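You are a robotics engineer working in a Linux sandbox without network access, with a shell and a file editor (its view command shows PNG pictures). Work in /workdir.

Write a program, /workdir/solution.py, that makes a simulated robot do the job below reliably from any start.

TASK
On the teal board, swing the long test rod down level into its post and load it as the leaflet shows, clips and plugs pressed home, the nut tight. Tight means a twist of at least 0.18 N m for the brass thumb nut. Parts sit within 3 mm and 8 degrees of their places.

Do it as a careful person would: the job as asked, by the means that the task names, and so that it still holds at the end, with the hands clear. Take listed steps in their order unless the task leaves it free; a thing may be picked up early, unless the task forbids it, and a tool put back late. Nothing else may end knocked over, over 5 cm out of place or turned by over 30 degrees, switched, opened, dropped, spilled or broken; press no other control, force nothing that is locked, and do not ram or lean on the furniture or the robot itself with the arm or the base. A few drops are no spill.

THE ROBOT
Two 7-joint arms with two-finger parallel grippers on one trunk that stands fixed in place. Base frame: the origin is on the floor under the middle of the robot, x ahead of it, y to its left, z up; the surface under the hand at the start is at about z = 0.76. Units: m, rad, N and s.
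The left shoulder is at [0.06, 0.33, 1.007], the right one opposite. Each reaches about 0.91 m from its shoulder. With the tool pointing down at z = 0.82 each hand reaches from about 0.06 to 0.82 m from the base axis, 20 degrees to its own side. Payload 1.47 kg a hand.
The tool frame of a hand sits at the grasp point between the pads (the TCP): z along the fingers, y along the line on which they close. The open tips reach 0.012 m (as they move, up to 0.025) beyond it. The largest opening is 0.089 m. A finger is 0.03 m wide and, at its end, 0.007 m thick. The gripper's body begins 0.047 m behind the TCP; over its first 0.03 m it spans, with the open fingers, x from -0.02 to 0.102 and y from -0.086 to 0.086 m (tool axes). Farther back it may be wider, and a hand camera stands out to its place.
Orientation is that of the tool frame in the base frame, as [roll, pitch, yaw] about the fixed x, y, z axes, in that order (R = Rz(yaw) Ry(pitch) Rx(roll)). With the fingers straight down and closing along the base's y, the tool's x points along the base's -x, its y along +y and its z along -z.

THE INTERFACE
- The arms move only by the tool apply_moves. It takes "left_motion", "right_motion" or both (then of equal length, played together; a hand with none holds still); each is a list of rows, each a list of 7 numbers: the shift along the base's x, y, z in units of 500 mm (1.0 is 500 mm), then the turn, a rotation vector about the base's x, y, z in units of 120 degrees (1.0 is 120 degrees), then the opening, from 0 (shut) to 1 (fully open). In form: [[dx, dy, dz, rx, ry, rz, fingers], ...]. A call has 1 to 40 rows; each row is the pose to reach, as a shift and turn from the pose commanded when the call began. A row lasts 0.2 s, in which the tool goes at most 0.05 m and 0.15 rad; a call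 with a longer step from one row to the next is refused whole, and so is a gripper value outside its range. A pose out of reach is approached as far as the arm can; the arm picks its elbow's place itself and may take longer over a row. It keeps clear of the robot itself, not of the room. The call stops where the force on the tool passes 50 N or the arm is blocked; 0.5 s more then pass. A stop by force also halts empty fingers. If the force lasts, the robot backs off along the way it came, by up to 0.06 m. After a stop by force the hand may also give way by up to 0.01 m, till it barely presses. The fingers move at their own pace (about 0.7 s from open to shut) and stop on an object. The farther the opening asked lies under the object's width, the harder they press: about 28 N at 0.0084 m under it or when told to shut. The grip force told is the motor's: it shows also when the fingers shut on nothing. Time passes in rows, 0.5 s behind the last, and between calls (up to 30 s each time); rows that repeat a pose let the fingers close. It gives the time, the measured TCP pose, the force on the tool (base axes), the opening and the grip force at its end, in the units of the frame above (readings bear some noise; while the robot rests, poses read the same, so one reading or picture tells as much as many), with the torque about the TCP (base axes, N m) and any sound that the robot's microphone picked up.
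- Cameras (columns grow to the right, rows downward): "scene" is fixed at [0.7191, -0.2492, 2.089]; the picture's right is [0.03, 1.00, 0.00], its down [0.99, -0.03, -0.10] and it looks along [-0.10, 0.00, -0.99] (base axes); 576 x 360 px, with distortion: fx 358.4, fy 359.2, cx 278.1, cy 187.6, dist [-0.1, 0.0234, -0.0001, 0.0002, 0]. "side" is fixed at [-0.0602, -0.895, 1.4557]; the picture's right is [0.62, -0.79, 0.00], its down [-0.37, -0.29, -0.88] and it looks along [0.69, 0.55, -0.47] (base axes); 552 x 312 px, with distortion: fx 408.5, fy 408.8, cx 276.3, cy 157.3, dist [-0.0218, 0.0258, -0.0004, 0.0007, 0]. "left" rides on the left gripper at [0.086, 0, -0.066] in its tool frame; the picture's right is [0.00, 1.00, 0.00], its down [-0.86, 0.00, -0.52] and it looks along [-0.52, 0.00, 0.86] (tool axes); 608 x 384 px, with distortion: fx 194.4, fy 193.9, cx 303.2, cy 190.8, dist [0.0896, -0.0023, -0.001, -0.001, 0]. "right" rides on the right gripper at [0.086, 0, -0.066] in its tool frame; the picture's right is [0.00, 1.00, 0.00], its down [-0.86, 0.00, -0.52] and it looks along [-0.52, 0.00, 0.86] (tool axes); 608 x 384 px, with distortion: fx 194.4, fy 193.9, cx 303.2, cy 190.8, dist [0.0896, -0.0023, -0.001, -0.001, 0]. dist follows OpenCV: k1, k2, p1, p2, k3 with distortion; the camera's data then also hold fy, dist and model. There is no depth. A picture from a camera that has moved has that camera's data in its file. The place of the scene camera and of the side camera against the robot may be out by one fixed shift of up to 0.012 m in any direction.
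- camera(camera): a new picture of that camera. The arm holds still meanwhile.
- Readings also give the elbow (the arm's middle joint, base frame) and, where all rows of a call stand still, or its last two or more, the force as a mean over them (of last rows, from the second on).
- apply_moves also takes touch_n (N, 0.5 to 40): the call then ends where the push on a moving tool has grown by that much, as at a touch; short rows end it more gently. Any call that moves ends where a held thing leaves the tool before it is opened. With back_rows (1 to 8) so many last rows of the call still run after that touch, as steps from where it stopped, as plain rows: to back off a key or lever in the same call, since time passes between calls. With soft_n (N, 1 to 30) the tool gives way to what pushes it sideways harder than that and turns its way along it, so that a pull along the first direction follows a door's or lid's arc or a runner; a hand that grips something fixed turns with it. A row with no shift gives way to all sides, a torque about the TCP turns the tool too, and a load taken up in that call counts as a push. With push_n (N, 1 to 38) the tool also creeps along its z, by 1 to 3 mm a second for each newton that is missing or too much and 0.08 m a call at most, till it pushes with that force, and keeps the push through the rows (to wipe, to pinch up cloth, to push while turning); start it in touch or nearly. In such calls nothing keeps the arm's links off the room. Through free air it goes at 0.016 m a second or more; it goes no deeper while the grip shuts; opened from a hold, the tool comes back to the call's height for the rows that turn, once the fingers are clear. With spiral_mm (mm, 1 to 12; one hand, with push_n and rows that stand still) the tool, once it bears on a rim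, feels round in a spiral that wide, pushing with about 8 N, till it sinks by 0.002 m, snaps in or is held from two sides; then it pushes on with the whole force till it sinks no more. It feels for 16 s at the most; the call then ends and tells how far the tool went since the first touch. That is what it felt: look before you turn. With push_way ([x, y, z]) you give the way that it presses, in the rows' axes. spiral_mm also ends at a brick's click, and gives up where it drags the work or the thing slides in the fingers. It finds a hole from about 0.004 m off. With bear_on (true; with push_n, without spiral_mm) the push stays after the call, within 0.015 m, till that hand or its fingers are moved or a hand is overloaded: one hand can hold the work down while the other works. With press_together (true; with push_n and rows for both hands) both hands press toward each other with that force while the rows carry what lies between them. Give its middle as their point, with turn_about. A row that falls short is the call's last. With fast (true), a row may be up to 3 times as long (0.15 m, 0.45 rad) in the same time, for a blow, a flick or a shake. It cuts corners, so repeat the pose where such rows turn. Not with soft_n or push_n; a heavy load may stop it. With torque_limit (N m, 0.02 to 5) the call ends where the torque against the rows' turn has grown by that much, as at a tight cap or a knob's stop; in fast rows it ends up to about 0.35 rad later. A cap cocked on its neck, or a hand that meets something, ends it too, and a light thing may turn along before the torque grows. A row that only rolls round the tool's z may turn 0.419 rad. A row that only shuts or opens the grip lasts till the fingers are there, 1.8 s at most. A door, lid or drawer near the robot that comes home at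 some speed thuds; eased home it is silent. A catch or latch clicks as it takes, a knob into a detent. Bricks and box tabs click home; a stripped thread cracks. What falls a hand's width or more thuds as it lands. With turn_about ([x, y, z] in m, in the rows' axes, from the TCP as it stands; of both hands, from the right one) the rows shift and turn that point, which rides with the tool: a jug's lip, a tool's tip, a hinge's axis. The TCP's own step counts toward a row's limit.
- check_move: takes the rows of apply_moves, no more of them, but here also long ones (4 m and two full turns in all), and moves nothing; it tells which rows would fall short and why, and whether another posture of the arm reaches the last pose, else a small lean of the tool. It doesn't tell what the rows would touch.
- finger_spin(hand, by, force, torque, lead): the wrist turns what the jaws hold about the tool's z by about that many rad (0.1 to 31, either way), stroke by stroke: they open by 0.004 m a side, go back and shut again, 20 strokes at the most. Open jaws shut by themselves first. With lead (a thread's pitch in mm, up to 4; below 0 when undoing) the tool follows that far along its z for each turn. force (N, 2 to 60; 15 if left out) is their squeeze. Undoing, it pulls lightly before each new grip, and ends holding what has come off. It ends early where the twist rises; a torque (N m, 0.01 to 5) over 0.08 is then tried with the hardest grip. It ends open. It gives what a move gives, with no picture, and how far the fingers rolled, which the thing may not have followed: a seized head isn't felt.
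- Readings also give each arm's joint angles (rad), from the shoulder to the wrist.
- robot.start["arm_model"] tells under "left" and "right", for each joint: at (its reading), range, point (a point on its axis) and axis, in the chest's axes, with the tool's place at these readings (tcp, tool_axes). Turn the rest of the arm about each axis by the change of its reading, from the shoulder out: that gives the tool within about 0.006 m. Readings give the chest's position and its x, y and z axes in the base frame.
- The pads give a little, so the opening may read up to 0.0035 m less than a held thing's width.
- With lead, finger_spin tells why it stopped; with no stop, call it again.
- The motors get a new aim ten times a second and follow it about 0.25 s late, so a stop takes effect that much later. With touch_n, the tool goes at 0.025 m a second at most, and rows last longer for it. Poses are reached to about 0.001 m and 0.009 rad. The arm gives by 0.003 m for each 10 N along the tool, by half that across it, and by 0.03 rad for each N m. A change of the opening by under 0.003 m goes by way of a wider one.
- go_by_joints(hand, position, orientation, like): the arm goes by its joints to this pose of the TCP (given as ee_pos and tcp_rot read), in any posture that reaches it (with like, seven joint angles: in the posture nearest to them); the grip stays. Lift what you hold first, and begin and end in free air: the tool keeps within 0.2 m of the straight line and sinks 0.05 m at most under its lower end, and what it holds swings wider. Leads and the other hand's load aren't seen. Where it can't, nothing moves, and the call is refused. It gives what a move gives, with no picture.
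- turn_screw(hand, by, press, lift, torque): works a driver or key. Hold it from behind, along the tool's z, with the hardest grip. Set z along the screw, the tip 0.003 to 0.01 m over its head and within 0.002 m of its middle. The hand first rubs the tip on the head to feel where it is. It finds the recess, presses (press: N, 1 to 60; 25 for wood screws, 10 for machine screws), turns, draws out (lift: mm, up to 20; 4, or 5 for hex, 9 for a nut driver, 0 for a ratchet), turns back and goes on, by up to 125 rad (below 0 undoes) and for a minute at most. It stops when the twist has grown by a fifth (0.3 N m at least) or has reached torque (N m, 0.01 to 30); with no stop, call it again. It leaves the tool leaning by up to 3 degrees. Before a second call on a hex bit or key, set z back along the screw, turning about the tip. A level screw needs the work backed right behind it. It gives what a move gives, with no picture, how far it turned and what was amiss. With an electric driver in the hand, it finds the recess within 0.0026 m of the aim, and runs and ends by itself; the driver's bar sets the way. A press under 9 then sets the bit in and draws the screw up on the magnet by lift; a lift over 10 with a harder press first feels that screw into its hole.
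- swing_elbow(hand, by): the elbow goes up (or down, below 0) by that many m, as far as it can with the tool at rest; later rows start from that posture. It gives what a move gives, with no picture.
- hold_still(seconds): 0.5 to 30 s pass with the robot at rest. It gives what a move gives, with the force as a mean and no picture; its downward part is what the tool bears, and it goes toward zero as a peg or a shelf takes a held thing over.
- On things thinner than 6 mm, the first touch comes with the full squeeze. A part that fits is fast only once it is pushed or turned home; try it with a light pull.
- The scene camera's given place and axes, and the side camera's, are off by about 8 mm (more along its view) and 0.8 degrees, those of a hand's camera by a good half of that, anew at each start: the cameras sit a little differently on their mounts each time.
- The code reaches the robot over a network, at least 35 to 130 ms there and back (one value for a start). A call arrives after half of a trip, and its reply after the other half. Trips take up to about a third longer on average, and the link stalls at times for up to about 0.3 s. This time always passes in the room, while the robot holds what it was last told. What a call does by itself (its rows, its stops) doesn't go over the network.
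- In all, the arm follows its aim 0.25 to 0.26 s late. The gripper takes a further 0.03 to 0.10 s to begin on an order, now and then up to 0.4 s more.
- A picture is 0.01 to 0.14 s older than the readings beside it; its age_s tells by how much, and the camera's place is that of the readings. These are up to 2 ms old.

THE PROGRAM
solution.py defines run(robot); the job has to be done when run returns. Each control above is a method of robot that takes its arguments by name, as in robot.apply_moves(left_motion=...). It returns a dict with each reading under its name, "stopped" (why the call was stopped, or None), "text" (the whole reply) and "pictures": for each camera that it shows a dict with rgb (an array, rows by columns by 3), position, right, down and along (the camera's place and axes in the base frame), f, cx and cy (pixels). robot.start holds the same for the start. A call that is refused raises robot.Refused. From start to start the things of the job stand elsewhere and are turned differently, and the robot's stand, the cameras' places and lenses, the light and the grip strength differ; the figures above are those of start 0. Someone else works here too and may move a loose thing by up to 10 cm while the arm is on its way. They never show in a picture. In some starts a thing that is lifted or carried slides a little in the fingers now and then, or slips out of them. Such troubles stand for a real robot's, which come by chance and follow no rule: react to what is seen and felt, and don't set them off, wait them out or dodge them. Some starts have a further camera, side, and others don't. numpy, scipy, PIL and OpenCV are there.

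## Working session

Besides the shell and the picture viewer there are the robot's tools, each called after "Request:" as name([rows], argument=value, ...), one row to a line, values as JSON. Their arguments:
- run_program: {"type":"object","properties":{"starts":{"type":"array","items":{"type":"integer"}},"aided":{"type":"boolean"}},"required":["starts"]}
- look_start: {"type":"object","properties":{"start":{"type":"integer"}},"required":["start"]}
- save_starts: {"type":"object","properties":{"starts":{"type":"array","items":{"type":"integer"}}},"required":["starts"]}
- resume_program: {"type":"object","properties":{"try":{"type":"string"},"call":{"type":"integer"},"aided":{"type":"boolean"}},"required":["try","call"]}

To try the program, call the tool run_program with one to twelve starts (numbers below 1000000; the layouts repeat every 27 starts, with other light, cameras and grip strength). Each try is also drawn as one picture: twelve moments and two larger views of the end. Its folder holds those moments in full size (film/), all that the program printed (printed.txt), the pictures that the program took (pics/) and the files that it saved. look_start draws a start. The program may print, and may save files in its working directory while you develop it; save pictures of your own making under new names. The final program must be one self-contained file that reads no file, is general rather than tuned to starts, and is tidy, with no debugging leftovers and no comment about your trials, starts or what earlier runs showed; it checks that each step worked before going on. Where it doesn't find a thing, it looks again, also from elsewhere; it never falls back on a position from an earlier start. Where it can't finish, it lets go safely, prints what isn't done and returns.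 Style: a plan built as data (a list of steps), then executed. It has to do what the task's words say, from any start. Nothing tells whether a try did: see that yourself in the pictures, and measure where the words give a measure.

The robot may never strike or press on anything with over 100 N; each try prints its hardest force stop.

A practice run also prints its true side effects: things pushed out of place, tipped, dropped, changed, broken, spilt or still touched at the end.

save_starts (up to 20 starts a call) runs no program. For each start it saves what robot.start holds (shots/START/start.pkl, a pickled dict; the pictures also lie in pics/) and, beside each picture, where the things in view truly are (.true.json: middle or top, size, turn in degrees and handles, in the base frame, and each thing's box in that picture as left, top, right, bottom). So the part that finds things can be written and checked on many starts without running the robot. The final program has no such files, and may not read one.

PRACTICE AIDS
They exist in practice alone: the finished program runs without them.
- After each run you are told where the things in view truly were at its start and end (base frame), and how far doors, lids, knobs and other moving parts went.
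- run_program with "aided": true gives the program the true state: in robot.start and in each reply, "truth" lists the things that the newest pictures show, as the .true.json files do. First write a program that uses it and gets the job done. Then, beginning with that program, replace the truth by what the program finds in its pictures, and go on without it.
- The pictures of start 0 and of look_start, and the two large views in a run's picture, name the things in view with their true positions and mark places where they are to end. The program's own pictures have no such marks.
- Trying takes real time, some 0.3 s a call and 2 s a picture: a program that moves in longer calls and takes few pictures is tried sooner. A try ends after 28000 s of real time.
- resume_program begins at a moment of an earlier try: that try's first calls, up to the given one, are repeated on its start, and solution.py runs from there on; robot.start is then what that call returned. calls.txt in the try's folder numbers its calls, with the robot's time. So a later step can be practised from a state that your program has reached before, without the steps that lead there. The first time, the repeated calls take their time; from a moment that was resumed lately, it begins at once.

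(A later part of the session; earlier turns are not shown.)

```bash
cd /workdir/dev; cat s3_vis.py s4_models.py s5_parts.py s6_grasp.py
```

```text
# ---------------------------------------------------------------- models and pictures

def tube(diameter, along, axis=2, at=(0, 0, 0)):
    """A cylinder along one axis (sizes in mm), as a matrix that maps the unit cylinder onto it."""
    R = np.roll(np.eye(3), 2 - axis, axis=1)
    centre = np.array(at, float) + R[:, 2] * np.mean(along)
    return pose(centre * MM, R * [diameter, diameter, abs(along[1] - along[0])] * MM / 2)


def hidden(points, eye, boxes=(), tubes=()):
    """Which points have a solid between themselves and the eye."""
    blocked = np.zeros(len(points), bool)
    for solids, is_round in ((boxes, False), (tubes, True)):
        if len(solids) == 0 or len(points) == 0:
            continue
        into = np.linalg.inv(solids)
        start = points @ into[:, :3, :3].swapaxes(1, 2) + into[:, None, :3, 3]
        way = (eye - points) @ into[:, :3, :3].swapaxes(1, 2)
        way = np.where(np.abs(way) < 1e-9, 1e-9, way)
        middle, half = -start / way, 1 / np.abs(way)
        if is_round:
            a = (way[..., :2] ** 2).sum(-1)
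            mid = -(start[..., :2] * way[..., :2]).sum(-1) / a
            square = mid ** 2 - ((start[..., :2] ** 2).sum(-1) - 1) / a
            middle[..., :2] = mid[..., None]
            half[..., :2] = np.where(square > 0, np.sqrt(np.abs(square)), -1)[..., None]
        enter, leave = (middle - half).max(-1), (middle + half).min(-1)
        blocked |= (np.maximum(enter, 0) < np.minimum(leave, 1)).any(0)
    return blocked


class Shape:
    """A thing made of boxes and cylinders, with the edges that a camera can see on it."""

    def __init__(self, boxes=(), tubes=(), loops=(), rounding=0.0, spacing=1.5):
        self.boxes, self.tubes = np.reshape(boxes, (-1, 4, 4)), np.reshape(tubes, (-1, 4, 4))
        self.rounding, self.spacing = rounding * MM, spacing * MM
        edges = [edge for B in self.boxes for edge in self.box_edges(B)]
        edges += [self.ring(C, end, False) for C in self.tubes for end in (-1, 1)]
        edges += [edge for kind, M in loops for edge in (
            [self.ring(M, 1, True)] if kind == "ring" else self.face_edges(M))]
        self.points, self.tangents, self.face_a, self.face_b, self.radii = map(np.concatenate, zip(*edges))
        self.cores = [self.shrunk(S, by) for S, by in ((self.boxes, 0.3 * self.rounding + 5e-5), (self.tubes, 5e-5))]
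        outer = self.points + unit(self.face_a + self.face_b) * self.radii[:, None]
        self.hull = outer[::2]

    @staticmethod
    def shrunk(solids, by):
        out = solids.copy()
        out[:, :3, :3] *= 1 - by / np.linalg.norm(solids[:, :3, :3], axis=1, keepdims=True)
        return out

    def run(self, middle, half, a, b, radius):
        count = max(1, int(2 * np.linalg.norm(half) / self.spacing))
        points = middle + ((np.arange(count) + 0.5) / count * 2 - 1)[:, None] * half
        return (points, *(np.tile(v, (count, 1)) for v in (unit(half), a, b)), np.full(count, radius))

    def box_edges(self, B):
        axes, r = unit(B[:3, :3].T), self.rounding
        halves = B[:3, :3].T - r * axes
        return [self.run(B[:3, 3] + s * halves[i - 1] + t * halves[i - 2], halves[i], s * axes[i - 1], t * axes[i - 2], r)
                for i in range(3) for s in (-1, 1) for t in (-1, 1)]

    def face_edges(self, B):
        up = unit(B[:3, 2])
        return [self.run(B[:3, 3] + B[:3, 2] + s * B[:3, 1 - i], B[:3, i], up, up, 0.0) for i in range(2) for s in (-1, 1)]

    def ring(self, C, end, flat):
        count = int(2 * np.pi * np.linalg.norm(C[:3, 0]) / self.spacing)
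        angles = np.arange(count) * 2 * np.pi / count
        out = np.outer(np.cos(angles), C[:3, 0]) + np.outer(np.sin(angles), C[:3, 1])
        up = np.tile(unit(C[:3, 2]) * end, (count, 1))
        return C[:3, 3] + end * C[:3, 2] + out, np.cross(up, unit(out)), up, up if flat else unit(out), np.zeros(count)

    def outline(self, eye):
        """Visible edge points, their tangents and outward normals, and which of them lie on the silhouette."""
        view = unit(eye - self.points)
        a, b = (view * self.face_a).sum(1), (view * self.face_b).sum(1)
        out = unit(np.cross(self.tangents, view) + 1e-9)
        bisector = unit(self.face_a + self.face_b)
        out *= np.where((out * bisector).sum(1) < 0, -1, 1)[:, None]
        rim = np.minimum(a, b) < 0.05
        points = self.points + np.where(rim[:, None], out, bisector) * self.radii[:, None]
        keep = np.maximum(a, b) > 0.05
        found = [(points[keep], self.tangents[keep], out[keep], rim[keep], np.where(rim[:, None], out, bisector)[keep])]
        for C in self.tubes:
            x, y, _ = apply(np.linalg.inv(C), eye)
            for s in (-1, 1) if np.hypot(x, y) > 1.2 else ():
                angle = np.arctan2(y, x) + s * np.arccos(1 / np.hypot(x, y))
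                side = C[:3, 0] * np.cos(angle) + C[:3, 1] * np.sin(angle)
                points, tangents, out, _, _ = self.run(C[:3, 3] + side, C[:3, 2], unit(side), side, 0.0)
                found.append((points, tangents, out, np.ones(len(points), bool), out))
        points, tangents, out, rim, lift = map(np.concatenate, zip(*found))
        seen = ~hidden(points + lift * 0.25 * MM, eye, *self.cores)
        points, tangents, out, rim = points[seen], tangents[seen], out[seen], rim[seen]
        beyond = points + out * 0.7 * MM
        rim &= ~hidden(beyond, 2 * beyond - eye, *self.cores)
        return points, tangents, out, rim


class Picture:
    """A camera picture; `carrier @ mount()` is the camera's pose (x right, y down, z along the view)."""

    def __init__(self, data, carrier=None, mount=None, blockers=()):
        self.rgb = np.asarray(data["rgb"])[..., :3].astype(np.float32)
        given = pose(data["position"], axes_from(data["along"], np.array(data["down"])))
        self.carrier = given if carrier is None else carrier
        self.mount = mount or (lambda: np.eye(4))
        self.focal = np.array([data["f"], data.get("fy", data["f"])])
        self.centre = np.array([data["cx"], data["cy"]])
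        self.lens = np.array(data.get("dist", np.zeros(5)), float)
        self.blockers = np.reshape(blockers, (-1, 4, 4))
        self.tones = cv2.GaussianBlur(np.sqrt(self.rgb + 6) * 16, (0, 0), 0.6)
        self.layers = {}

    @property
    def camera(self):
        return self.carrier @ self.mount()

    @property
    def eye(self):
        return self.camera[:3, 3]

    def pixels(self, local):
        """Pixel positions of points given in the camera's frame."""
        x, y = np.moveaxis(np.clip(local[..., :2] / np.maximum(local[..., 2:], 1e-3), -2.5, 2.5), -1, 0)
        k1, k2, p1, p2, k3 = self.lens
        r = x * x + y * y
        radial = 1 + r * (k1 + r * (k2 + r * k3))
        bent = [x * radial + 2 * p1 * x * y + p2 * (r + 2 * x * x), y * radial + p1 * (r + 2 * y * y) + 2 * p2 * x * y]
        return np.stack(bent, -1) * self.focal + self.centre

    def project(self, points):
        return self.pixels(apply(inverse(self.camera), points))

    def rays(self, pixels):
        K = np.array([[self.focal[0], 0, self.centre[0]], [0, self.focal[1], self.centre[1]], [0, 0, 1]])
        stop = (cv2.TERM_CRITERIA_COUNT, 20, 0)
        flat = cv2.undistortPointsIter(np.reshape(pixels, (-1, 1, 2)).astype(float), K, self.lens, None, None, stop)[:, 0]
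        return unit(np.c_[flat, np.ones(len(flat))]) @ self.camera[:3, :3].T

    def inside(self, pixels, border=3):
        return ((pixels > border) & (pixels < np.array(self.rgb.shape[1::-1]) - 1 - border)).all(-1)

    def sees(self, points):
        return self.inside(self.project(points)) & ~hidden(points, self.eye, self.blockers)


def sample(image, pixels):
    """Values of an image at an array of pixel positions."""
    flat = np.reshape(pixels, (-1, 2)).astype(np.float32)
    padded = np.resize(flat, (len(flat) // 1000 + 1, 1000, 2))
    values = cv2.remap(image, padded, None, cv2.INTER_LINEAR, borderMode=cv2.BORDER_REPLICATE)
    return values.reshape(-1, *image.shape[2:])[:len(flat)].reshape(np.shape(pixels)[:-1] + image.shape[2:])


def contour(picture, shape, T, blocked=True):
    """The shape's edges as the picture should show them: model points, pixels, pixel normals, silhouette flags."""
    local = inverse(picture.camera) @ T
    points, tangents, out, rim = shape.outline(inverse(local)[:3, 3])
    at = picture.pixels(apply(local, points))
    along = picture.pixels(apply(local, points + tangents * MM)) - at
    normals = unit(along[:, ::-1] * [1, -1] + 1e-9)
    outward = ((picture.pixels(apply(local, points + out * MM)) - at) * normals).sum(1)
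    normals *= np.where(outward < 0, -1, 1)[:, None]
    keep = picture.inside(at) & (np.linalg.norm(along, axis=1) > 0.3 * np.abs(outward))
    if blocked:
        keep &= ~hidden(apply(T, points), picture.eye, picture.blockers)
    return points[keep], at[keep], normals[keep], rim[keep]


def find_edges(image, at, normals, reach):
    """Along each normal, the offset (pixels) and strength of the likeliest edge within reach."""
    step = max(0.5, reach / 12)
    offsets = np.arange(-np.ceil(reach / step) - 2, np.ceil(reach / step) + 3) * step
    grid = at[:, None] + offsets[None, :, None] * normals[:, None]
    across = normals[:, None, ::-1] * [1, -1]
    values = sum(sample(image, grid + s * across) for s in (-1, 0, 1)).reshape(len(at), len(offsets), -1) / 3
    slope = np.linalg.norm(values[:, 2:] - values[:, :-2], axis=2) / (2 * step)
    before, here, after = slope[:, :-2], slope[:, 1:-1], slope[:, 2:]
    peaks = np.where((here >= before) & (here > after), here, 0)
    best = np.argmax(np.sqrt(peaks) * np.exp(-(offsets[2:-2] / reach) ** 2), 1)
    rows = np.arange(len(at))
    a, b, c = before[rows, best], here[rows, best], after[rows, best]
    return offsets[2:-2][best] + step * np.clip(0.5 * (a - c) / (a - 2 * b + c - 1e-6), -1, 1), peaks[rows, best]


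def align(views, place, spread, reaches, layer=None):
    """Fit parameters so that model edges fall on picture edges.

    views: (picture, shape) pairs. place(x, i): pose of view i's shape in its camera's frame.
    spread: prior standard deviations of x about zero. layer: a colour mask to follow instead of the tones.
    """
    x, spread = np.zeros(len(spread)), np.asarray(spread, float)
    for reach in reaches:
        rows, misses, weights = [], [], []
        for i, (picture, shape) in enumerate(views):
            local = place(x, i)
            points, at, normals, rim = contour(picture, shape, picture.camera @ local, not getattr(shape, "own", False))
            if layer:
                points, at, normals, rim = points[rim], at[rim], normals[rim], rim[rim]
            if len(points) < 4:
                continue
            miss, strength = find_edges(layer(picture) * 100 if layer else picture.tones, at, normals, reach)
            moved = picture.pixels(np.array([apply(place(x + d, i), points) for d in np.eye(len(x)) * 1e-5]))
            rows.append(((moved - at) * normals).sum(2).T / 1e-5)
            misses.append(miss)
            weights.append(np.clip(strength / 8, 0, 1) ** 2 * np.where(rim, 1, 0.5))
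        if not rows:
            break
        J, miss, weight = np.vstack(rows), np.concatenate(misses), np.concatenate(weights)
        change = np.zeros(len(x))
        for scale in (1.0, 0.5, 0.3, 0.2):
            w = weight / (1 + ((miss - J @ change) / max(0.35, reach * scale)) ** 2) / max(1.0, reach / 2) ** 2
            change = np.linalg.solve(J.T * w @ J + np.diag(spread ** -2.0), J.T @ (w * miss) - x / spread ** 2)
        x = x + change
    return x


# ---------------------------------------------------------------- the kit (mm; board frame: origin under the board's middle, on the floor)

def about(size, middle=0.0):
    return middle - size / 2, middle + size / 2


def block(size, at, heights):
    return box(about(size[0], at[0]), about(size[1], at[1]), heights)


SIGNS = list(itertools.product((-1, 1), repeat=2))
SLAB = block((280, 660), (0, 0), (760, 772))
PLATE = block((150, 390), (35, 0), (772, 778))
POST_SOCKET = block((24.5, 30.2), (20, 75), (778, 792))
PLUG_SOCKET = block((20.3, 34.3), (-20, -165), (778, 792))
POST_HOLDER = block((18, 24), (30, -260), (772, 788))
HOLDERS = [block((12.8, 28.1), (-60, -270), (772, 785.7)), block((4.4, 20), (-90, -180), (772, 786.2)),
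           block((4.5, 28), (50, 260), (772, 790)), POST_HOLDER]
CORNERS = [box((35 + a * x0, 35 + a * 83.7), (b * y0, b * y1), (772, 777))
           for a, b in SIGNS for x0, y0, y1 in ((76, 177.5, 196.3), (57.7, 196.3, 203.6))]
PEGS = [tube(6.6, (772, 775.7), at=(x, y, 0)) for x, y in ((-90, -100), (-90, 100), (-90, 180), (-45, 270))]
PEG_BOXES = np.array(PEGS)
BOARD = Shape([SLAB, PLATE, POST_SOCKET, PLUG_SOCKET] + HOLDERS + CORNERS, PEGS, spacing=4,
              loops=[("face", block((4.4, 19.2), (-20, -165), (778, 792)))])

PIVOT = pose([0.020, -0.135, 0.857])
MOTOR = [box((27, 66), (-172, -93), (778, 912)), box((34, 108), (-192, -98), (815, 925)),
         box((8, 30), (-145, -125), (847, 867)), box((-12, 75), (-192, -160), (778, 786)),
         box((42, 108), (-75, 105), (-32, 32), pose([0, -0.128, 0.905]) @ turn(X, 38))]
ROD_BOXES = [box((-2, 2), (-12, 304), (-8, 8))] + [box((-6.5, 6.5), about(3, s), (2.5, 5.5)) for s in (126, 152, 262, 296)]
ROD_RAISED = 54.8
LEAFLET = pose([0.168, 0.290, 0.760])
LEAFLET_BOXES = [box((0, 120), (-225, 225), (0, 295), turn(Y, 24))]
ROOM = [box((-175, 700), (-1200, 560), (660, 760)),
        box((150, 600), (-620, -50), (835, 858)), box((165, 600), (-620, -50), (760, 835)),
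        box((175, 212), (-270, -190), (858, 888)), box((185, 400), (-200, 10), (858, 900)),
        box((240, 400), (-160, 10), (858, 972)),
        box((200, 900), (520, 1200), (660, 1000))]



class Part:
    """A loose part. Its frame has the origin under its middle, x along its length and z up as it is fitted.

    holds: where fingers may grip it, as (turn of the closing line from y, width, half length, heights).
    seat: its place in the stand's frame. entry: how far it goes in from the first touch (mm).
    """

    def __init__(self, name, shape, holds, seat, entry, is_round=False):
        self.name, self.shape, self.holds, self.seat, self.entry = name, shape, holds, seat, entry * MM
        self.is_round = is_round
        self.turns = [turn(Z, a) for a in range(0, 360, 15 if is_round else 180)]
        rounded = [C @ turn(Z, a) @ np.diag([0.97, 0.42, 1, 1]) for C in shape.tubes for a in (0, 45, 90, 135)]
        self.solids = np.reshape(list(shape.boxes) + rounded, (-1, 4, 4))
        self.middle = (shape.hull.max(0) + shape.hull.min(0)) / 2
        self.bounds = pose(self.middle, np.diag(shape.hull.max(0) - self.middle))
        self.pose = None


def seat(x, y, z):
    return pose(np.array([x, y, z]) * MM) @ turn(Z, 90)


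def disc(name, diameter, height, z, entry):
    shape = Shape(tubes=[tube(diameter, (0, height))], loops=[("ring", tube(9, (0, height)))])
    holds = [(a, 0.966 * diameter, 1, (0, height)) for a in range(0, 180, 15)]
    return Part(name, shape, holds, seat(20, 145, z), entry, is_round=True)


POST = Part("rest post", Shape([block((14, 8), (0, 0), (0, 14)), block((21.7, 17.6), (0, 0), (14, 69))] +
                               [box(about(21.7), (s * 3, s * 8.8), (69, 81.5)) for s in (1, -1)], rounding=0.5),
            [(0, 17.6, 10, (55, 75)), (90, 21.7, 8, (55, 75))], seat(20, 75, 779), 14)
LEVEL = Part("bubble level", Shape([box(about(44), about(15.7), (12, 18))] +
                                   [B for s in (1, -1) for B in (box(about(20), (s * 3.8, s * 7.85), (0, 12)),
                                                                 box((s * 16, s * 22), about(15.7), (18, 29)))],
                                   [tube(10.2, about(32), 0, (0, 0, 23.3))], rounding=0.7),
             [(0, 15.7, 10, (5, 18)), (90, 44, 7, (13, 28))], seat(20, 5, 853.3), 12)
SADDLE = Part("weight saddle", Shape([box(about(28), about(22), (17, 25))] +
                                     [box(about(28), (s * 2.35, s * 11), (0, 17)) for s in (1, -1)],
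                                     [tube(7.7, (25, 69.5))], rounding=0.4),
              [(0, 22, 13, (4, 25)), (90, 28, 10, (14, 25))], seat(20, 145, 849), 17)
LARGE = disc("large weight", 52, 12, 874, 44.5)
MEDIUM = disc("medium weight", 40, 10.5, 886, 32.5)
SMALL = disc("small weight", 30, 10, 896.5, 22)
NUT = Part("thumb nut", Shape(tubes=[tube(26, (3.5, 14)), tube(16, (0, 3.5))], loops=[("ring", tube(8.5, (0, 14)))]),
           [(a, 25, 1, (3.5, 14)) for a in range(0, 180, 15)], seat(20, 145, 906.5), 12, is_round=True)
PLUG = Part("power plug", Shape([box(about(27.5), about(12.5), (12.3, 36))] +
                                [box((s * 3, s * 9), about(2.8), (0, 12.3)) for s in (1, -1)], rounding=1.2),
            [(0, 12.5, 12, (14, 35)), (90, 27.5, 5, (14, 35))], seat(-20, -165, 780), 12)
PARTS = [POST, LEVEL, SADDLE, LARGE, MEDIUM, SMALL, NUT, PLUG]


# ---------------------------------------------------------------- choosing grasps

FINGER_PLAY = 7 * MM
ROOM_WANTED = np.repeat([1.2, 2, 3, 4, 5], [2, 2, 4, 2, 7]) * MM


class Grasp:
    """The tool's pose in a part's frame, the width between the pads, and how poor a hold it is."""

    def __init__(self, tool, width, cost, kind):
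        self.tool, self.width, self.cost, self.kind = tool, width, cost, kind


@functools.lru_cache(None)
def grasps(part):
    found = []
    for heading, width, half, heights in part.holds:
        width, reach = width * MM, tip_reach(width * MM)
        patch = np.array([(u, 0, z - np.mean(heights)) for u in np.linspace(-half, half, 7)
                          for z in np.linspace(*heights, 15)]) * MM
        for lean, across, depth in itertools.product(range(-180, 180, 15), (0, -5, 5, -10, 10), (0, 2, 3.5, 5, 7, 10, 14)):
            tool = attitude(0, lean) @ pose([across * MM, 0, depth * MM - reach])
            x, _, z = apply(inverse(tool), patch).T
            cover = np.mean((np.abs(x) < 14 * MM) & (z < reach - MM) & (z > reach - 36 * MM))
            if cover < 0.3:
                continue
            cost = 3 * (1 - cover) + abs(across) / 10 + abs(depth - 7) / 30
            for flip in (0, 180):
                placed = pose([0, 0, np.mean(heights) * MM]) @ turn(Z, heading + flip) @ tool
                found.append(Grasp(placed, width, cost, (0 if part.is_round else heading + flip, lean, across, depth)))
    palm = hand_boxes(0)[10:]
    free = {g.kind: None for g in found}
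    for g in found:
        if free[g.kind] is None:
            free[g.kind] = gaps(g.tool @ palm, part.solids, 0.01).min() > 3 * MM
    return [g for g in found if free[g.kind]]


def lean_cost(tools):
    return (np.degrees(np.arccos(np.clip(-tools[..., 2, 2], -1, 1))) / 45) ** 2


def crowding(tools, width, boxes, ways):
    """For each tool pose, the cost of what stands near the hand as it comes in along the ways; inf where it would hit."""
    tools = np.reshape(tools, (-1, 4, 4))
    shut, wide = hand_boxes(width), hand_boxes(width + 2 * FINGER_PLAY)
    spare = np.full((len(tools), len(shut)), 0.02)
    for hand, back in [(shut, 0.0), (wide, 0.0), (wide, 0.02), (wide, 0.05)]:
        live = spare.min(1) > 0
        moved = tools[live].copy()
        moved[:, :3, 3] += back * (np.broadcast_to(ways, (len(tools), 3)))[live]
        gap = gaps((moved[:, None] @ hand).reshape(-1, 4, 4), boxes, 0.02).min(1).reshape(-1, len(hand))
        spare[live] = np.minimum(spare[live], gap - ROOM_WANTED)
    cost = np.clip(1 - spare[:, 2:].min(1) / 0.008, 0, 1) + 0.3 * np.clip(1 - spare[:, :2].min(1) / 0.002, 0, 1)
    return np.where(spare.min(1) > 0, cost, np.inf)


def strain(arm, tool, way, boxes):
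    """The cost of the arm's posture at a tool pose and a little way back from it; inf if it has none."""
    cost = 0.0
    for T in (tool, shifted(tool, 0.06 * way)):
        q = arm.chain.posture(T)
        if q is None or gaps(arm.chain.link_boxes(q), boxes).min() < 0.01:
            return np.inf
        cost = max(cost, 3 * max(0.0, 0.35 - arm.chain.slack(q)) + max(0.0, q[3] - 2.5) * 2)
    return cost


class Carry:
    """A way to move a part: which arm, which grasp, and the pose in which it is set down."""

    def __init__(self, cost, arm, grasp, goal):
        self.cost, self.arm, self.grasp, self.goal = cost, arm, grasp, goal


def plan_carry(arms, part, start, goals, boxes, allowed=lambda grasp: True, limit=12.0):
    """The cheapest carry of a part from its pose to any one of the goal poses, or None."""
    options = [g for g in grasps(part) if allowed(g)]
    tools = np.array([g.tool for g in options])
    goals = np.array(goals)
    base = np.array([g.cost for g in options]) + 0.5 * lean_cost(start @ tools) + lean_cost(goals[:, None] @ tools).min(0)
    upward = np.maximum((start @ tools)[:, 2, 2], (goals[:, None] @ tools)[..., 2, 2].min(0)) > -0.2
    order = [i for i in np.argsort(base, kind="stable") if not upward[i]]
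    best, endings = Carry(limit, None, None, None), {}

    def ending(arm, grasp):
        key = (arm.side, grasp.kind)
        if key not in endings:
            if grasp.kind not in endings:
                ends = goals @ grasp.tool
                endings[grasp.kind] = ends, crowding(ends, grasp.width, boxes, Z) + lean_cost(ends)
            ends, costs = endings[grasp.kind]
            natural = ends[:, :2, 0] @ unit(ends[0, :2, 3] - arm.chain.points[0, :2])
            costs = costs + 0.2 * (1 - natural)
            endings[key] = (np.inf, None)
            for i in np.argsort(costs):
                if costs[i] < endings[key][0]:
                    endings[key] = min(endings[key], (costs[i] + strain(arm, ends[i], Z, boxes), ends[i]), key=lambda e: e[0])
        return endings[key]

    for first in range(0, len(order), 60):
        batch = order[first:first + 60]
        if base[batch[0]] >= best.cost:
            break
        for width in {options[i].width for i in batch}:
            group = [i for i in batch if options[i].width == width]
            picks = start @ tools[group]
            for i, pick, crowd in zip(group, picks, crowding(picks, width, boxes, -picks[:, :3, 2])):
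                for arm in arms if base[i] + crowd < best.cost else ():
                    cost, end = ending(arm, options[i])
                    cost += options[i].cost + 0.5 * lean_cost(pick) + crowd
                    cost += 0.5 * np.linalg.norm(pick[:2, 3] - arm.chain.points[0, :2])
                    if cost < best.cost:
                        cost += strain(arm, pick, -pick[:3, 2], boxes)
                    if cost < best.cost:
                        best = Carry(cost, arm, options[i], end @ inverse(options[i].tool))
    return best if best.arm else None
```

```bash
cd /workdir/dev; cat s7_eyes.py ex6.py fake.py tools.py /tmp/dry/dry.py; cat ex4.py plan4.txt plan5.txt
```

```text
# ---------------------------------------------------------------- finding the board

def ramp(values, low, high):
    return np.clip((values - low) / (high - low), 0, 1)


def colours(picture):
    """Hue (degrees), saturation and brightness of a picture, balanced so that its light greys are neutral and near 1."""
    if "hsv" not in picture.layers:
        rgb = cv2.GaussianBlur(picture.rgb, (0, 0), 0.7)
        flat = rgb[::4, ::4].reshape(-1, 3)
        greys = flat[(np.ptp(flat, axis=1) < 0.22 * flat.max(1)) & (flat.max(1) < 250)]
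        greys = greys[greys.sum(1) >= np.median(greys.sum(1))] if len(greys) > 50 else flat
        hsv = cv2.cvtColor((rgb / (np.median(greys, axis=0) + 1)).astype(np.float32), cv2.COLOR_RGB2HSV)
        hsv[..., 1] *= hsv[..., 2] / (hsv[..., 2] + 0.04)
        picture.layers["hsv"] = np.moveaxis(hsv, -1, 0)
    return picture.layers["hsv"]


def tint(hue, spread, saturation):
    """A layer that is near 1 where a picture has this hue and at least this saturation."""
    def layer(picture):
        if layer not in picture.layers:
            h, s, _ = colours(picture)
            away = np.abs((h - hue + 180) % 360 - 180)
            picture.layers[layer] = ramp(away, 1.4 * spread, 0.8 * spread) * ramp(s, 0.6 * saturation, 1.3 * saturation)
        return picture.layers[layer]
    return layer


TEAL = tint(183, 17, 0.25)
BOARD_FACE = Shape([block((280, 660), (0, 0), (771.7, 772))], spacing=5)


def planar(T, x):
    return nudged(T, np.array([x[0], x[1], 0, 0, 0, x[2]]))


def spot_board(pictures):
    """The board's rough pose: the rectangle that holds most of the teal that the pictures show. None if there is too little."""
    cell, best = 0.005, (0.0, None)
    u, v = np.meshgrid(np.arange(-80, 81) * cell, np.arange(-150, 151) * cell, indexing="ij")
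    for yaw in range(-20, 21, 2):
        frame = pose([0.55, 0, 0]) @ turn(Z, yaw)
        ground = apply(frame, np.stack([u, v, np.full(u.shape, BOARD_TOP)], -1))
        teal = np.zeros(u.shape, np.float32)
        for picture in pictures:
            at = picture.project(ground)
            teal = np.maximum(teal, sample(TEAL(picture), at) * picture.inside(at))
        inside, around = (cv2.boxFilter(teal, -1, (133 + rim, 57 + rim), normalize=False, borderType=cv2.BORDER_CONSTANT)
                          for rim in (0, 8))
        score = (2 * inside - around) / (133 * 57)
        i = np.unravel_index(np.argmax(score), score.shape)
        best = max(best, (score[i], frame @ pose([u[i], v[i], 0])), key=lambda item: item[0])
    if best[0] < 0.3:
        return None
    x = align([(p, BOARD_FACE) for p in pictures], lambda x, i: inverse(pictures[i].camera) @ planar(best[1], x),
              [0.02, 0.02, 0.05], (8, 5, 3), TEAL)
    return planar(best[1], x)


class Bench:
    """The arms, their cameras, and what is known of the things on the table."""

    def __init__(self, robot):
        self.robot = robot
        self.arms = self.left, self.right = [Arm(robot, side, self.obstacles) for side in ("left", "right")]
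        self.mounts = {arm: CAMERA_MOUNT for arm in self.arms}
        self.board = None
        self.leaflet = LEAFLET
        self.rod_angle = ROD_RAISED
        self.places = {}

    def other(self, arm):
        return self.left if arm is self.right else self.right

    def furniture(self):
        """Boxes round what stands on the table, apart from the board's own fittings and the loose parts."""
        rod = PIVOT @ turn(X, self.rod_angle) @ np.array(ROD_BOXES)
        return self.board @ np.concatenate([MOTOR, ROOM, rod, self.leaflet @ np.array(LEAFLET_BOXES)])

    def boxes(self, without=None):
        parts = [T @ part.solids for part, T in self.places.items() if part is not without]
        columns = [arm.chain.column for arm in self.arms]
        return np.concatenate([self.furniture(), self.board @ BOARD.boxes, self.board @ PEG_BOXES, columns] + parts)

    def obstacles(self, arm):
        return np.concatenate([self.boxes(), self.other(arm).body()])

    def picture(self, arm, reply=None):
        """A picture from a hand's camera. The tool's place is the mean of the two readings that tell it."""
        arm.reply = reply or self.robot.camera(camera=arm.side)
        data = arm.reply["pictures"][arm.side]
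        told = pose(data["position"], axes_from(data["along"], np.array(data["down"]))) @ inverse(CAMERA_MOUNT)
        tool = nudged(told, offset(told, arm.tool) / 2)
        blockers = [tool @ hand_boxes(arm.opening)[:11]] + ([] if self.board is None else [self.furniture()])
        picture = Picture(data, tool, lambda: self.mounts[arm], np.concatenate(blockers))
        picture.arm = arm
        return picture

    def make_room(self, arm):
        """Park the other arm."""
        other = self.other(arm)
        if apart(other.tool, other.home)[0] > 0.03:
            other.travel(other.home, rest=0)

    def viewpoints(self, arms, target, distance, rating):
        """(arm, tool pose) pairs from which a camera has a free view of a point, the best first.

        rating(yaws, directions) gives the cost of each hand yaw with its direction from the point to the camera.
        """
        grid = np.array(list(itertools.product(range(0, 360, 20), (-30, -15, 0, 15, 30, 50, 70), (4, 16, 30), (1, 1.25, 1.6, 2.1))))
        tools = np.array([attitude(yaw, lean) for yaw, lean in grid[:, :2]])
        cameras, off = tools @ CAMERA_MOUNT, np.radians(grid[:, 2:3])
        directions = cameras[:, :3, 1] * np.sin(off) - cameras[:, :3, 2] * np.cos(off)
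        eyes = target + directions * distance * grid[:, 3:]
        tools[:, :3, 3] = eyes - cameras[:, :3, 3]
        base = rating(grid[:, 0], directions) + 3 * (grid[:, 3] - 1) + (grid[:, 1] / 60) ** 2 + (grid[:, 2] / 45) ** 2
        boxes, walls, queue = self.boxes(), self.furniture(), []
        rim = target + 0.016 * np.array([X, -X, Y, -Y, 0.3 * Z])
        for i in np.argsort(base):
            while queue and queue[0][0] < base[i]:
                yield queue.pop(0)[1:]
            cost = base[i] + 6 * hidden(rim, eyes[i], walls).mean()
            if cost > base[i] + 3 or gaps(tools[i] @ hand_boxes(FULL_OPENING), boxes, 0.02).min() < 1.2 * MARGIN:
                continue
            for arm in arms:
                q = arm.chain.posture(tools[i])
                if q is not None and gaps(arm.chain.link_boxes(q), boxes).min() > 1.2 * MARGIN:
                    effort = 0.25 * np.abs(q - arm.read("joint angles")).max() + 3 * max(0.0, 0.3 - arm.chain.slack(q))
                    effort += np.linalg.norm(target[:2] - arm.chain.points[0, :2])
                    queue = sorted(queue + [(cost + effort, arm, tools[i])], key=lambda item: item[0])
        yield from (item[1:] for item in queue)

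    def look(self, arms, target, distance, rating):
        for arm, tool in itertools.islice(self.viewpoints(arms, target, distance, rating), 6):
            self.make_room(arm)
            arm.order = FULL_OPENING
            try:
                arm.travel(tool)
                return self.picture(arm)
            except Trouble:
                continue
        raise Trouble("no camera could be brought to a view")

    def overview(self, arm, target, direction, yaw):
        def rating(yaws, directions):
            return 12 * (1 - directions @ unit(direction)) + 4 * (1 - np.cos(np.radians(yaws - yaw)))
        return self.look([arm], apply(self.board, np.array(target) * MM), 0.28, rating)

    def calibrate(self, pictures):
        """Fit the board's pose and both camera mounts to the board's edges in the pictures."""
        for shape, reaches, layer in [(BOARD_FACE, (10, 6, 4, 3), TEAL), (BOARD, (3, 2, 1.5, 1.5), None)]:
            board, known = self.board, {arm: offset(CAMERA_MOUNT, self.mounts[arm]) for arm in self.arms}

            def mount(x, arm):
                return nudged(CAMERA_MOUNT, known[arm] + (x[3:9] if arm is self.left else x[9:]))

            x = align([(p, shape) for p in pictures],
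                      lambda x, i: inverse(pictures[i].carrier @ mount(x, pictures[i].arm)) @ planar(board, x),
                      [0.01, 0.01, 0.03] + ([0.008] * 3 + [0.012] * 3) * 2, reaches, layer)
            self.board, self.mounts = planar(board, x), {arm: mount(x, arm) for arm in self.arms}


OVERVIEWS = [("right", (-90, -90, 772), (-0.15, 0.2, 1), -90), ("right", (-30, -290, 772), (0.1, -0.1, 1), -180),
             ("right", (100, -260, 772), (0.0, -0.45, 1), -270), ("left", (-90, 130, 772), (-0.15, -0.2, 1), 90),
             ("left", (-20, 300, 772), (0.1, 0.1, 1), 180), ("left", (130, 130, 772), (-0.1, 0.4, 1), 270)]
import pickle, time
NAMES = {'forked rest post': POST, 'clip-on bubble level': LEVEL, 'weight saddle': SADDLE, 'large test weight': LARGE, 'medium test weight': MEDIUM,
         'small test weight': SMALL, 'brass thumb nut': NUT, 'power link plug': PLUG}
np.set_printoptions(precision=2, suppress=True, linewidth=200)
def run(robot):
    T = {}; b = Bench(robot); log = []
    def keep(p, name):
        A = p.arm; r = A.reply
        for t in r.get('truth') or []: T[t['name']] = t
        log.append({'name': name, 'pic': r['pictures'][A.side], 'carrier': p.carrier, 'tool': A.tool, 'side': A.side, 'open': A.opening, 'truth': dict(T), 'blockers': p.blockers})
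        print(name, A.side, r.get('time'), round(time.time() - t0)); return p
    t0 = time.time()
    ps = [keep(b.picture(a, robot.start), 'start') for a in b.arms]
    b.board = spot_board(ps)
    Bt = pose(np.array(T['torque stand']['centre']) * [1, 1, 0] - [0.035, 0, 0])
    b.places[POST] = b.board @ seat(30, -260, 773)
    ps = [b.picture(a, robot.start) for a in b.arms]
    try:
        for side, *spec in OVERVIEWS:
            ps.append(keep(b.overview(getattr(b, side), *spec), 'ov'))
        b.calibrate(ps)
        print('board', offset(Bt, b.board) * 1000, [offset(CAMERA_MOUNT, m) * 1000 for m in b.mounts.values()])
        for n, part in NAMES.items():
            if n in T and part is not POST:
                t = T[n]; h = (t['foot_top_z'][1] - t['foot_top_z'][0]) / 2
                b.places[part] = pose(t['centre']) @ (turn(Z, t['yaw']) if t['tilt'] < 45 else turn(Z, t['yaw']) @ turn(X, 90)) @ pose(-part.middle)
        todo = sorted([n for n in NAMES if n in T and NAMES[n] is not POST], key=lambda n: -T[n]['centre'][1])
        for n in todo:
            part = NAMES[n]
            c = np.array(T[n]['centre'])
            try:
                p = keep(b.look(b.arms, c, 0.13, lambda yaws, d: 8 * (d[:, 2] - 0.85) ** 2), part.name)
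                first = unit(p.eye - c)
                keep(b.look([p.arm], c, 0.13, lambda yaws, d: 8 * (d[:, 2] - 0.7) ** 2 + 6 * np.maximum(0, d @ first - 0.55)), part.name)
            except Trouble as e: print(n, e)
    finally:
        pickle.dump({'log': log, 'mounts': {a.side: m for a, m in b.mounts.items()}, 'board': b.board, 'Bt': Bt}, open('data.pk', 'wb'))
"""Kinematic stand-in for the robot, for dry runs of plans."""
import pickle, json, glob, numpy as np, sys
class Fake:
    class Refused(Exception): pass
    def __init__(s, S, n):
        s.S = S; s.start = pickle.load(open(f'/workdir/shots/{n}/start.pkl', 'rb'))
        T = {}
        for f in glob.glob(f'/workdir/shots/{n}/pics/*.true.json'):
            for t in json.load(open(f))['things']: T[t['name']] = t
        s.start['truth'] = list(T.values()); s.state = dict(s.start); s.n = 0
        s.ch = {k: S.Chain(s.start, k) for k in ('left', 'right')}
    def apply_moves(s, left_motion=None, right_motion=None, **kw):
        S = s.S; s.state = dict(s.state); s.n += 1
        for side, rows in (('left', left_motion), ('right', right_motion)):
            if not rows: continue
            assert len(rows) <= 40
            T0 = S.pose(s.state[side + '_ee_pos'], S.Rotation.from_euler('xyz', s.state[side + '_tcp_rot']).as_matrix())
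            q = np.array(s.state[side + '_joint angles']); P = T0
            for r in rows:
                T = S.nudged(T0, np.array(r[:6]) * np.repeat([.5, np.radians(120)], 3))
                d, a = S.apart(P, T); assert d <= .05 and a <= 8.6, (d, a)
                q2 = s.ch[side].solve(T, q)
                if q2 is None: print('   fake: short', np.round(q, 2)); break
                q = q2; P = T
            s.state[side + '_ee_pos'] = P[:3, 3]; s.state[side + '_tcp_rot'] = S.Rotation.from_matrix(P[:3, :3]).as_euler('xyz')
            s.state[side + '_joint angles'] = q; s.state[side + '_opening'] = rows[-1][6] * .089; s.state['text'] = ''
        return s.state
    def camera(s, camera): return s.start
    def finger_spin(s, **kw): return s.state
import sys, pickle, numpy as np, cv2, types, glob, os
sys.path.insert(0, '/workdir/dev')
from mont import load, bgr, grid, label
for f in ['s1_geo', 's2_arm', 's3_vis', 's4_models', 's5_parts', 's6_grasp', 's7_eyes']:
    if os.path.exists(f'/workdir/dev/{f}.py'): exec(open(f'/workdir/dev/{f}.py').read())
def draw(pic, items, centre=None, size=None, zoom=2, gamma=.75, flip=True):
    h, w = pic.rgb.shape[:2]
    if centre is None: c = np.array([(w - 1) / 2, (h - 1) / 2]); size = (w, h)
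    else: c = pic.project(np.array(centre))
    s = -1 if flip else 1
    W, H = int(size[0] * zoom), int(size[1] * zoom)
    M = np.array([[s * zoom, 0, (W - 1) / 2 - s * zoom * c[0]], [0, s * zoom, (H - 1) / 2 - s * zoom * c[1]]])
    im = cv2.warpAffine((255 * (pic.rgb[..., ::-1] / 255) ** gamma).astype(np.uint8), M, (W, H), flags=cv2.INTER_CUBIC)
    for shape, T in items:
        _, at, _, rim = contour(pic, shape, T, not getattr(shape, 'own', False))
        for p, r in zip(at @ M[:, :2].T + M[:, 2], rim):
            cv2.circle(im, tuple(int(v) for v in np.round(p * 16)), 12, (255, 0, 255) if r else (0, 255, 255), -1, cv2.LINE_AA, 4)
    return im
def ortho(pic, origin, u, v, nu, nv, res):
    a, b = np.meshgrid(np.arange(*nu, res), np.arange(*nv, res))
    P = np.asarray(origin) + a[..., None] * MM * np.asarray(u) + b[..., None] * MM * np.asarray(v)
    return (255 * (sample(pic.rgb, pic.project(P))[..., ::-1] / 255) ** .75).astype(np.uint8).copy()
def ruled(im, nu, nv, res, step):
    im = im.copy()
    for a in np.arange(np.ceil(nu[0] / step) * step, max(nu), step):
        x = int(round((a - nu[0]) / res)); im[::4, min(x, im.shape[1] - 1)] = (0, 0, 255); cv2.putText(im, f'{a:g}', (x + 2, 10), 0, .35, (0, 255, 255))
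    for b in np.arange(np.ceil(nv[0] / step) * step, max(nv), step):
        y = int(round((b - nv[0]) / res)); im[min(y, im.shape[0] - 1), ::4] = (0, 0, 255); cv2.putText(im, f'{b:g}', (0, y - 2), 0, .35, (0, 255, 255))
    return im
import sys; sys.path[:0]=['/workdir','/workdir/dev']; sys.dont_write_bytecode=True
import solution as S, fake
S.run(fake.Fake(S,int(sys.argv[1])))
import pickle, time
NAMES = {'forked rest post': POST, 'clip-on bubble level': LEVEL, 'weight saddle': SADDLE, 'large test weight': LARGE, 'medium test weight': MEDIUM,
         'small test weight': SMALL, 'brass thumb nut': NUT, 'power link plug': PLUG}
np.set_printoptions(precision=2, suppress=True, linewidth=200)
def run(robot):
    T = {}
    def learn(r):
        for t in r.get('truth') or []: T[t['name']] = t
    learn(robot.start)
    if 'arm_model' not in robot.start: robot.start['arm_model'] = pickle.load(open('/workdir/shots/12/start.pkl', 'rb'))['arm_model']
    learn(robot.camera(camera='scene'))
    class W: rod = 54.8
    arms = {}
    def true_pose(part):
        t = T[[k for k, v in NAMES.items() if v is part][0]]
        return pose(t['centre']) @ (turn(Y, -t['tilt']) if part.is_round else turn(Z, t['yaw'])) @ pose(-part.middle)
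    def world(skip=None):
        out = [B @ np.array([SLAB, PLATE, POST_SOCKET, PLUG_SOCKET] + HOLDERS + CORNERS + MOTOR + ROOM), B @ PIVOT @ turn(X, W.rod) @ np.array(ROD_BOXES)]
        out += [p.pose @ p.solids for p in PARTS if p is not skip and p.pose is not None]
        return np.concatenate(out + [[a.chain.column for a in arms.values()]])
    def obstacles(arm):
        o = [a for a in arms.values() if a is not arm][0]
        return np.concatenate([world(), o.body()])
    L = arms['left'] = Arm(robot, 'left', obstacles); R = arms['right'] = Arm(robot, 'right', obstacles)
    def snap(A, name):
        r = robot.camera(camera=A.side); pic = r['pictures'][A.side]; learn(r)
        pickle.dump({'pic': pic, 'tool': A.tool, 'side': A.side, 'open': A.opening, 'B': B[:3, 3], 'truth': r.get('truth'), 'tools': {s: a.tool for s, a in arms.items()}, 'opens': {s: a.opening for s, a in arms.items()}}, open(name + '.pkl', 'wb'))
    def view(A, name, tgt, dist, yaw, elev, off=15):
        for dd, dy, de in sorted(itertools.product([0, 0.01, 0.02, 0.04, 0.07], [0, 15, -15, 30, -30], [0, 10, -10, 20, -20]), key=lambda t: t[0] * 800 + abs(t[1]) * .7 + abs(t[2])):
            G = attitude(yaw + dy, elev + de - 59 - off)
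            C = G @ CAMERA_MOUNT
            G = shifted(G, tgt - apply(C, np.array([0, -np.sin(np.radians(off)), np.cos(np.radians(off))]) * (dist + dd)))
            if A.clearance(G) < 0.015: continue
            q = A.chain.posture(G)
            if q is None or A.clearance(G, q) < 0.015: continue
            try: A.travel(G, 4)
            except Trouble as e:
                print(name, e); continue
            snap(A, name); return
        print(name, 'no view')
    def say(A, what, ref=None):
        r = A.reply
        print(f"[{r.get('time')}] {what}: stop={r['stopped']} F={A.read('wrist_force')} T={A.read('ft_torque')} open={A.opening*1000:.1f} grip={A.read('finger_force')}", '' if ref is None else offset(ref, A.tool) * 1000)
        extra = [l for l in r['text'].splitlines() if not l.startswith(('left_', 'right_', 'time', 'chest', 'left joints', 'right joints'))]
        if extra: print('      |', ' / '.join(extra)[:600])
    def pick(part, goals=None, allowed=lambda g: True, use=None):
        part.pose = true_pose(part)
        t = time.time()
        c = plan_carry(use or [L, R], part, part.pose, [B @ part.seat @ S for S in part.turns], world(part), allowed)
        A = c.arm; print(part.name, A.side, round(c.cost, 2), c.grasp.kind, 'plan s', round(time.time() - t, 1))
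        O = L if A is R else R
        if apart(O.tool, O.home)[0] > .02: O.travel(O.home)
        for _ in range(2):
            G = part.pose @ c.grasp.tool
            A.order = c.grasp.width + 2 * FINGER_PLAY
            A.travel(G @ pose([0, 0, -0.05])); snap(A, part.name.split()[0] + '_hover')
            P = true_pose(part)
            if np.linalg.norm(P[:3, 3] - part.pose[:3, 3]) < .002: break
            print('moved'); return pick(part, goals, allowed, use)
        A.straight(G @ pose([0, 0, -0.008]), rest=2); A.straight(G, rest=3, touch_n=8); A.settle(G); say(A, 'at part', G)
        snap(A, part.name.split()[0] + '_at')
        A.fingers(0); say(A, 'closed', G)
        A.held = inverse(A.tool) @ part.pose; A.load = A.held @ part.solids; part.pose = None
        A.straight(shifted(A.tool, Z * 0.025), step=0.005, rest=2); say(A, 'lifted', G)
        snap(A, part.name.split()[0] + '_held')
        return c
    def hover(part, c, gap=0.008):
        A = c.arm; G = c.goal @ inverse(A.held)
        H = shifted(G, Z * (part.entry + gap)); A.travel(H); A.settle(H); say(A, 'hover', G); snap(A, part.name.split()[0] + '_over')
        return G
    def release(part, c):
        A = c.arm; A.fingers(c.grasp.width + 2 * FINGER_PLAY); say(A, 'opened'); A.load = np.empty((0, 4, 4)); part.pose = c.goal
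        A.straight(shifted(A.tool, Z * 0.03), rest=3); snap(A, part.name.split()[0] + '_done')
        print('   truth', true_pose(part)[:3, 3] * 1000 - B[:3, 3] * 1000, T[[k for k, v in NAMES.items() if v is part][0]])
    B = pose(np.array(T['torque stand']['centre']) * [1, 1, 0] - [0.035, 0, 0])
    for n, p in NAMES.items():
        if n in T: p.pose = true_pose(p)
    exec(PLAN, dict(globals(), **locals()))
PLAN = '''
L.travel(L.home); R.travel(R.home)
for k, (y, yaw, el) in enumerate([(-0.2, -120, 80), (-0.2, -210, 80), (-0.1, -290, 70)]):
    view(R, f'Rov{k}', apply(B, [-0.04, y, 0.772]), 0.28, yaw, el)
R.travel(R.home)
for k, (y, yaw, el) in enumerate([(0.2, 120, 80), (0.2, 210, 80), (0.2, 290, 70)]):
    view(L, f'Lov{k}', apply(B, [-0.04, y, 0.772]), 0.28, yaw, el)
view(L, 'psock0', apply(B, [0.02, 0.075, 0.79]), 0.09, 90, 60)
view(L, 'psock1', apply(B, [0.02, 0.075, 0.79]), 0.10, 180, 80)
L.travel(L.home)
def insert(part, c, G, push=20):
    A = c.arm
    A.straight(shifted(G, -Z * .003), step=.005, rest=2, touch_n=3); say(A, 'touch', G)
    if A.tool[2, 3] - G[2, 3] > part.entry - .003:
        A.rows([np.zeros(6)] * 3, push_n=12, spiral_mm=4, push_way=[0, 0, -1]); say(A, 'spiral', G)
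        A.straight(pose(A.tool[:3, 3] * [1, 1, 0] + Z * (G[2, 3] - .003), G[:3, :3]), step=.005, rest=2, touch_n=3); say(A, 'touch2', G)
    for f in [6, 12, push]:
        if f > push: continue
        A.rows([np.zeros(6)] * 8, push_n=f, push_way=[0, 0, -1]); say(A, f'push {f}', G)
c = pick(POST)
P0 = pose([0.33, -0.10, 0.93]) @ attitude(-180)
R.travel(P0)
view(L, 'hand0', apply(R.tool, [0, 0, -0.06]), 0.25, 270, 20)
R.travel(pose([0.33, -0.10, 0.93]) @ attitude(-90)); snap(L, 'hand1')
R.travel(pose([0.33, -0.10, 0.93]) @ attitude(-270)); snap(L, 'hand2')
view(L, 'tenon0', apply(R.tool @ R.held, [0, 0, 0.01]), 0.12, 250, 15)
R.travel(pose([0.33, -0.10, 0.93]) @ attitude(-180)); snap(L, 'tenon1')
L.travel(L.home)
G = hover(POST, c); insert(POST, c, G); release(POST, c)
def rod_tool(angle, lean=0): return B @ PIVOT @ turn(X, angle) @ pose([0, 0.241, -0.006]) @ attitude(-90, lean) @ pose([0, 0, -tip_reach(.004)])
R.order = 0.024
R.travel(rod_tool(W.rod) @ pose([0, 0, -0.04])); snap(R, 'rod_hover')
R.straight(rod_tool(W.rod), rest=3); say(R, 'at rod', rod_tool(W.rod)); snap(R, 'rod_at')
R.fingers(0); say(R, 'closed')
for a, b in [(54.8, 40), (40, 20), (20, 6)]:
    R.follow([rod_tool(x) for x in np.linspace(a, b, 8)], rest=2); say(R, f'rod {b}', rod_tool(b))
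snap(R, 'rod_over')
R.follow([rod_tool(x) for x in np.linspace(6, -1.5, 12)], rest=2, touch_n=6); say(R, f'rod down', rod_tool(0))
R.fingers(0.02); say(R, 'opened'); W.rod = 0
R.straight(shifted(R.tool, Z * .04), rest=3); snap(R, 'rod_done'); print(T['long test rod'])
view(R, 'rodv0', apply(B, [0.02, 0.14, 0.86]), 0.09, -90, 70)
view(R, 'rodv1', apply(B, [0.02, 0.11, 0.86]), 0.11, -330, 30)
view(R, 'rodv2', apply(B, [0.02, 0.0, 0.86]), 0.10, -330, 40)
for part, push in [(LEVEL, 20), (SADDLE, 12), (LARGE, 0), (MEDIUM, 0), (SMALL, 0)]:
    c = pick(part); G = hover(part, c); insert(part, c, G, push); release(part, c)
c = pick(NUT, allowed=lambda g: g.kind[1:3] == (0, 0)); A = c.arm; O = L if A is R else R
G = hover(NUT, c)
view(O, 'nutv0', apply(B, [0.02, 0.144, 0.915]), 0.13, -330 if O is R else 330, 10)
O.travel(O.home)
A.straight(G, step=.003, rest=2, touch_n=3); say(A, 'touch', G)
A.rows([np.zeros(6)] * 3, push_n=8, spiral_mm=3, push_way=[0, 0, -1]); say(A, 'spiral', G)
for k in range(4):
    A.reply = robot.finger_spin(hand=A.side, by=20, force=15, torque=0.3, lead=1.25); say(A, 'spin', G); snap(A, f'spin{k}'); print(T['brass thumb nut'])
release(NUT, c)
c = pick(PLUG); G = hover(PLUG, c); insert(PLUG, c, G); release(PLUG, c)
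L.travel(L.home); R.travel(R.home)
'''
PLAN = '''
W.rod = 0
def insert(part, c, G, push=20):
    A = c.arm
    A.straight(shifted(G, -Z * .003), step=.005, rest=2, touch_n=3); say(A, 'touch', G)
    if A.tool[2, 3] - G[2, 3] > part.entry - .003:
        A.rows([np.zeros(6)] * 3, push_n=12, spiral_mm=4, push_way=[0, 0, -1]); say(A, 'spiral', G)
        A.straight(pose(A.tool[:3, 3] * [1, 1, 0] + Z * (G[2, 3] - .003), G[:3, :3]), step=.005, rest=2, touch_n=3); say(A, 'touch2', G)
    for f in [6, 12] if push else []:
        if f > push: continue
        A.rows([np.zeros(6)] * 8, push_n=f, push_way=[0, 0, -1]); say(A, f'push {f}', G)
L.order = L.opening
for part, push in [(SMALL, 0)]:
    c = pick(part); G = hover(part, c); insert(part, c, G, push); release(part, c)
c = pick(NUT, allowed=lambda g: g.kind[1:3] == (0, 0) and g.kind[3] <= 5); A = c.arm; O = L if A is R else R
A.travel(pose([0.33, -0.10, 0.93]) @ attitude(-180))
view(O, 'nutv0', apply(A.tool @ A.held, [0, 0, 0.005]), 0.12, 270, 0, 25)
O.travel(O.home)
G = hover(NUT, c)
A.straight(G, step=.003, rest=2, touch_n=3); say(A, 'touch', G)
A.rows([np.zeros(6)] * 3, push_n=8, spiral_mm=3, push_way=[0, 0, -1]); say(A, 'spiral', G)
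for k in range(5):
    A.reply = robot.finger_spin(hand=A.side, by=20, force=15, torque=0.3, lead=1.25); say(A, 'spin', G); snap(A, f'spin{k}'); print(T['brass thumb nut'])
release(NUT, c)
c = pick(PLUG); G = hover(PLUG, c); insert(PLUG, c, G); release(PLUG, c)
L.travel(L.home); R.travel(R.home)
'''
```

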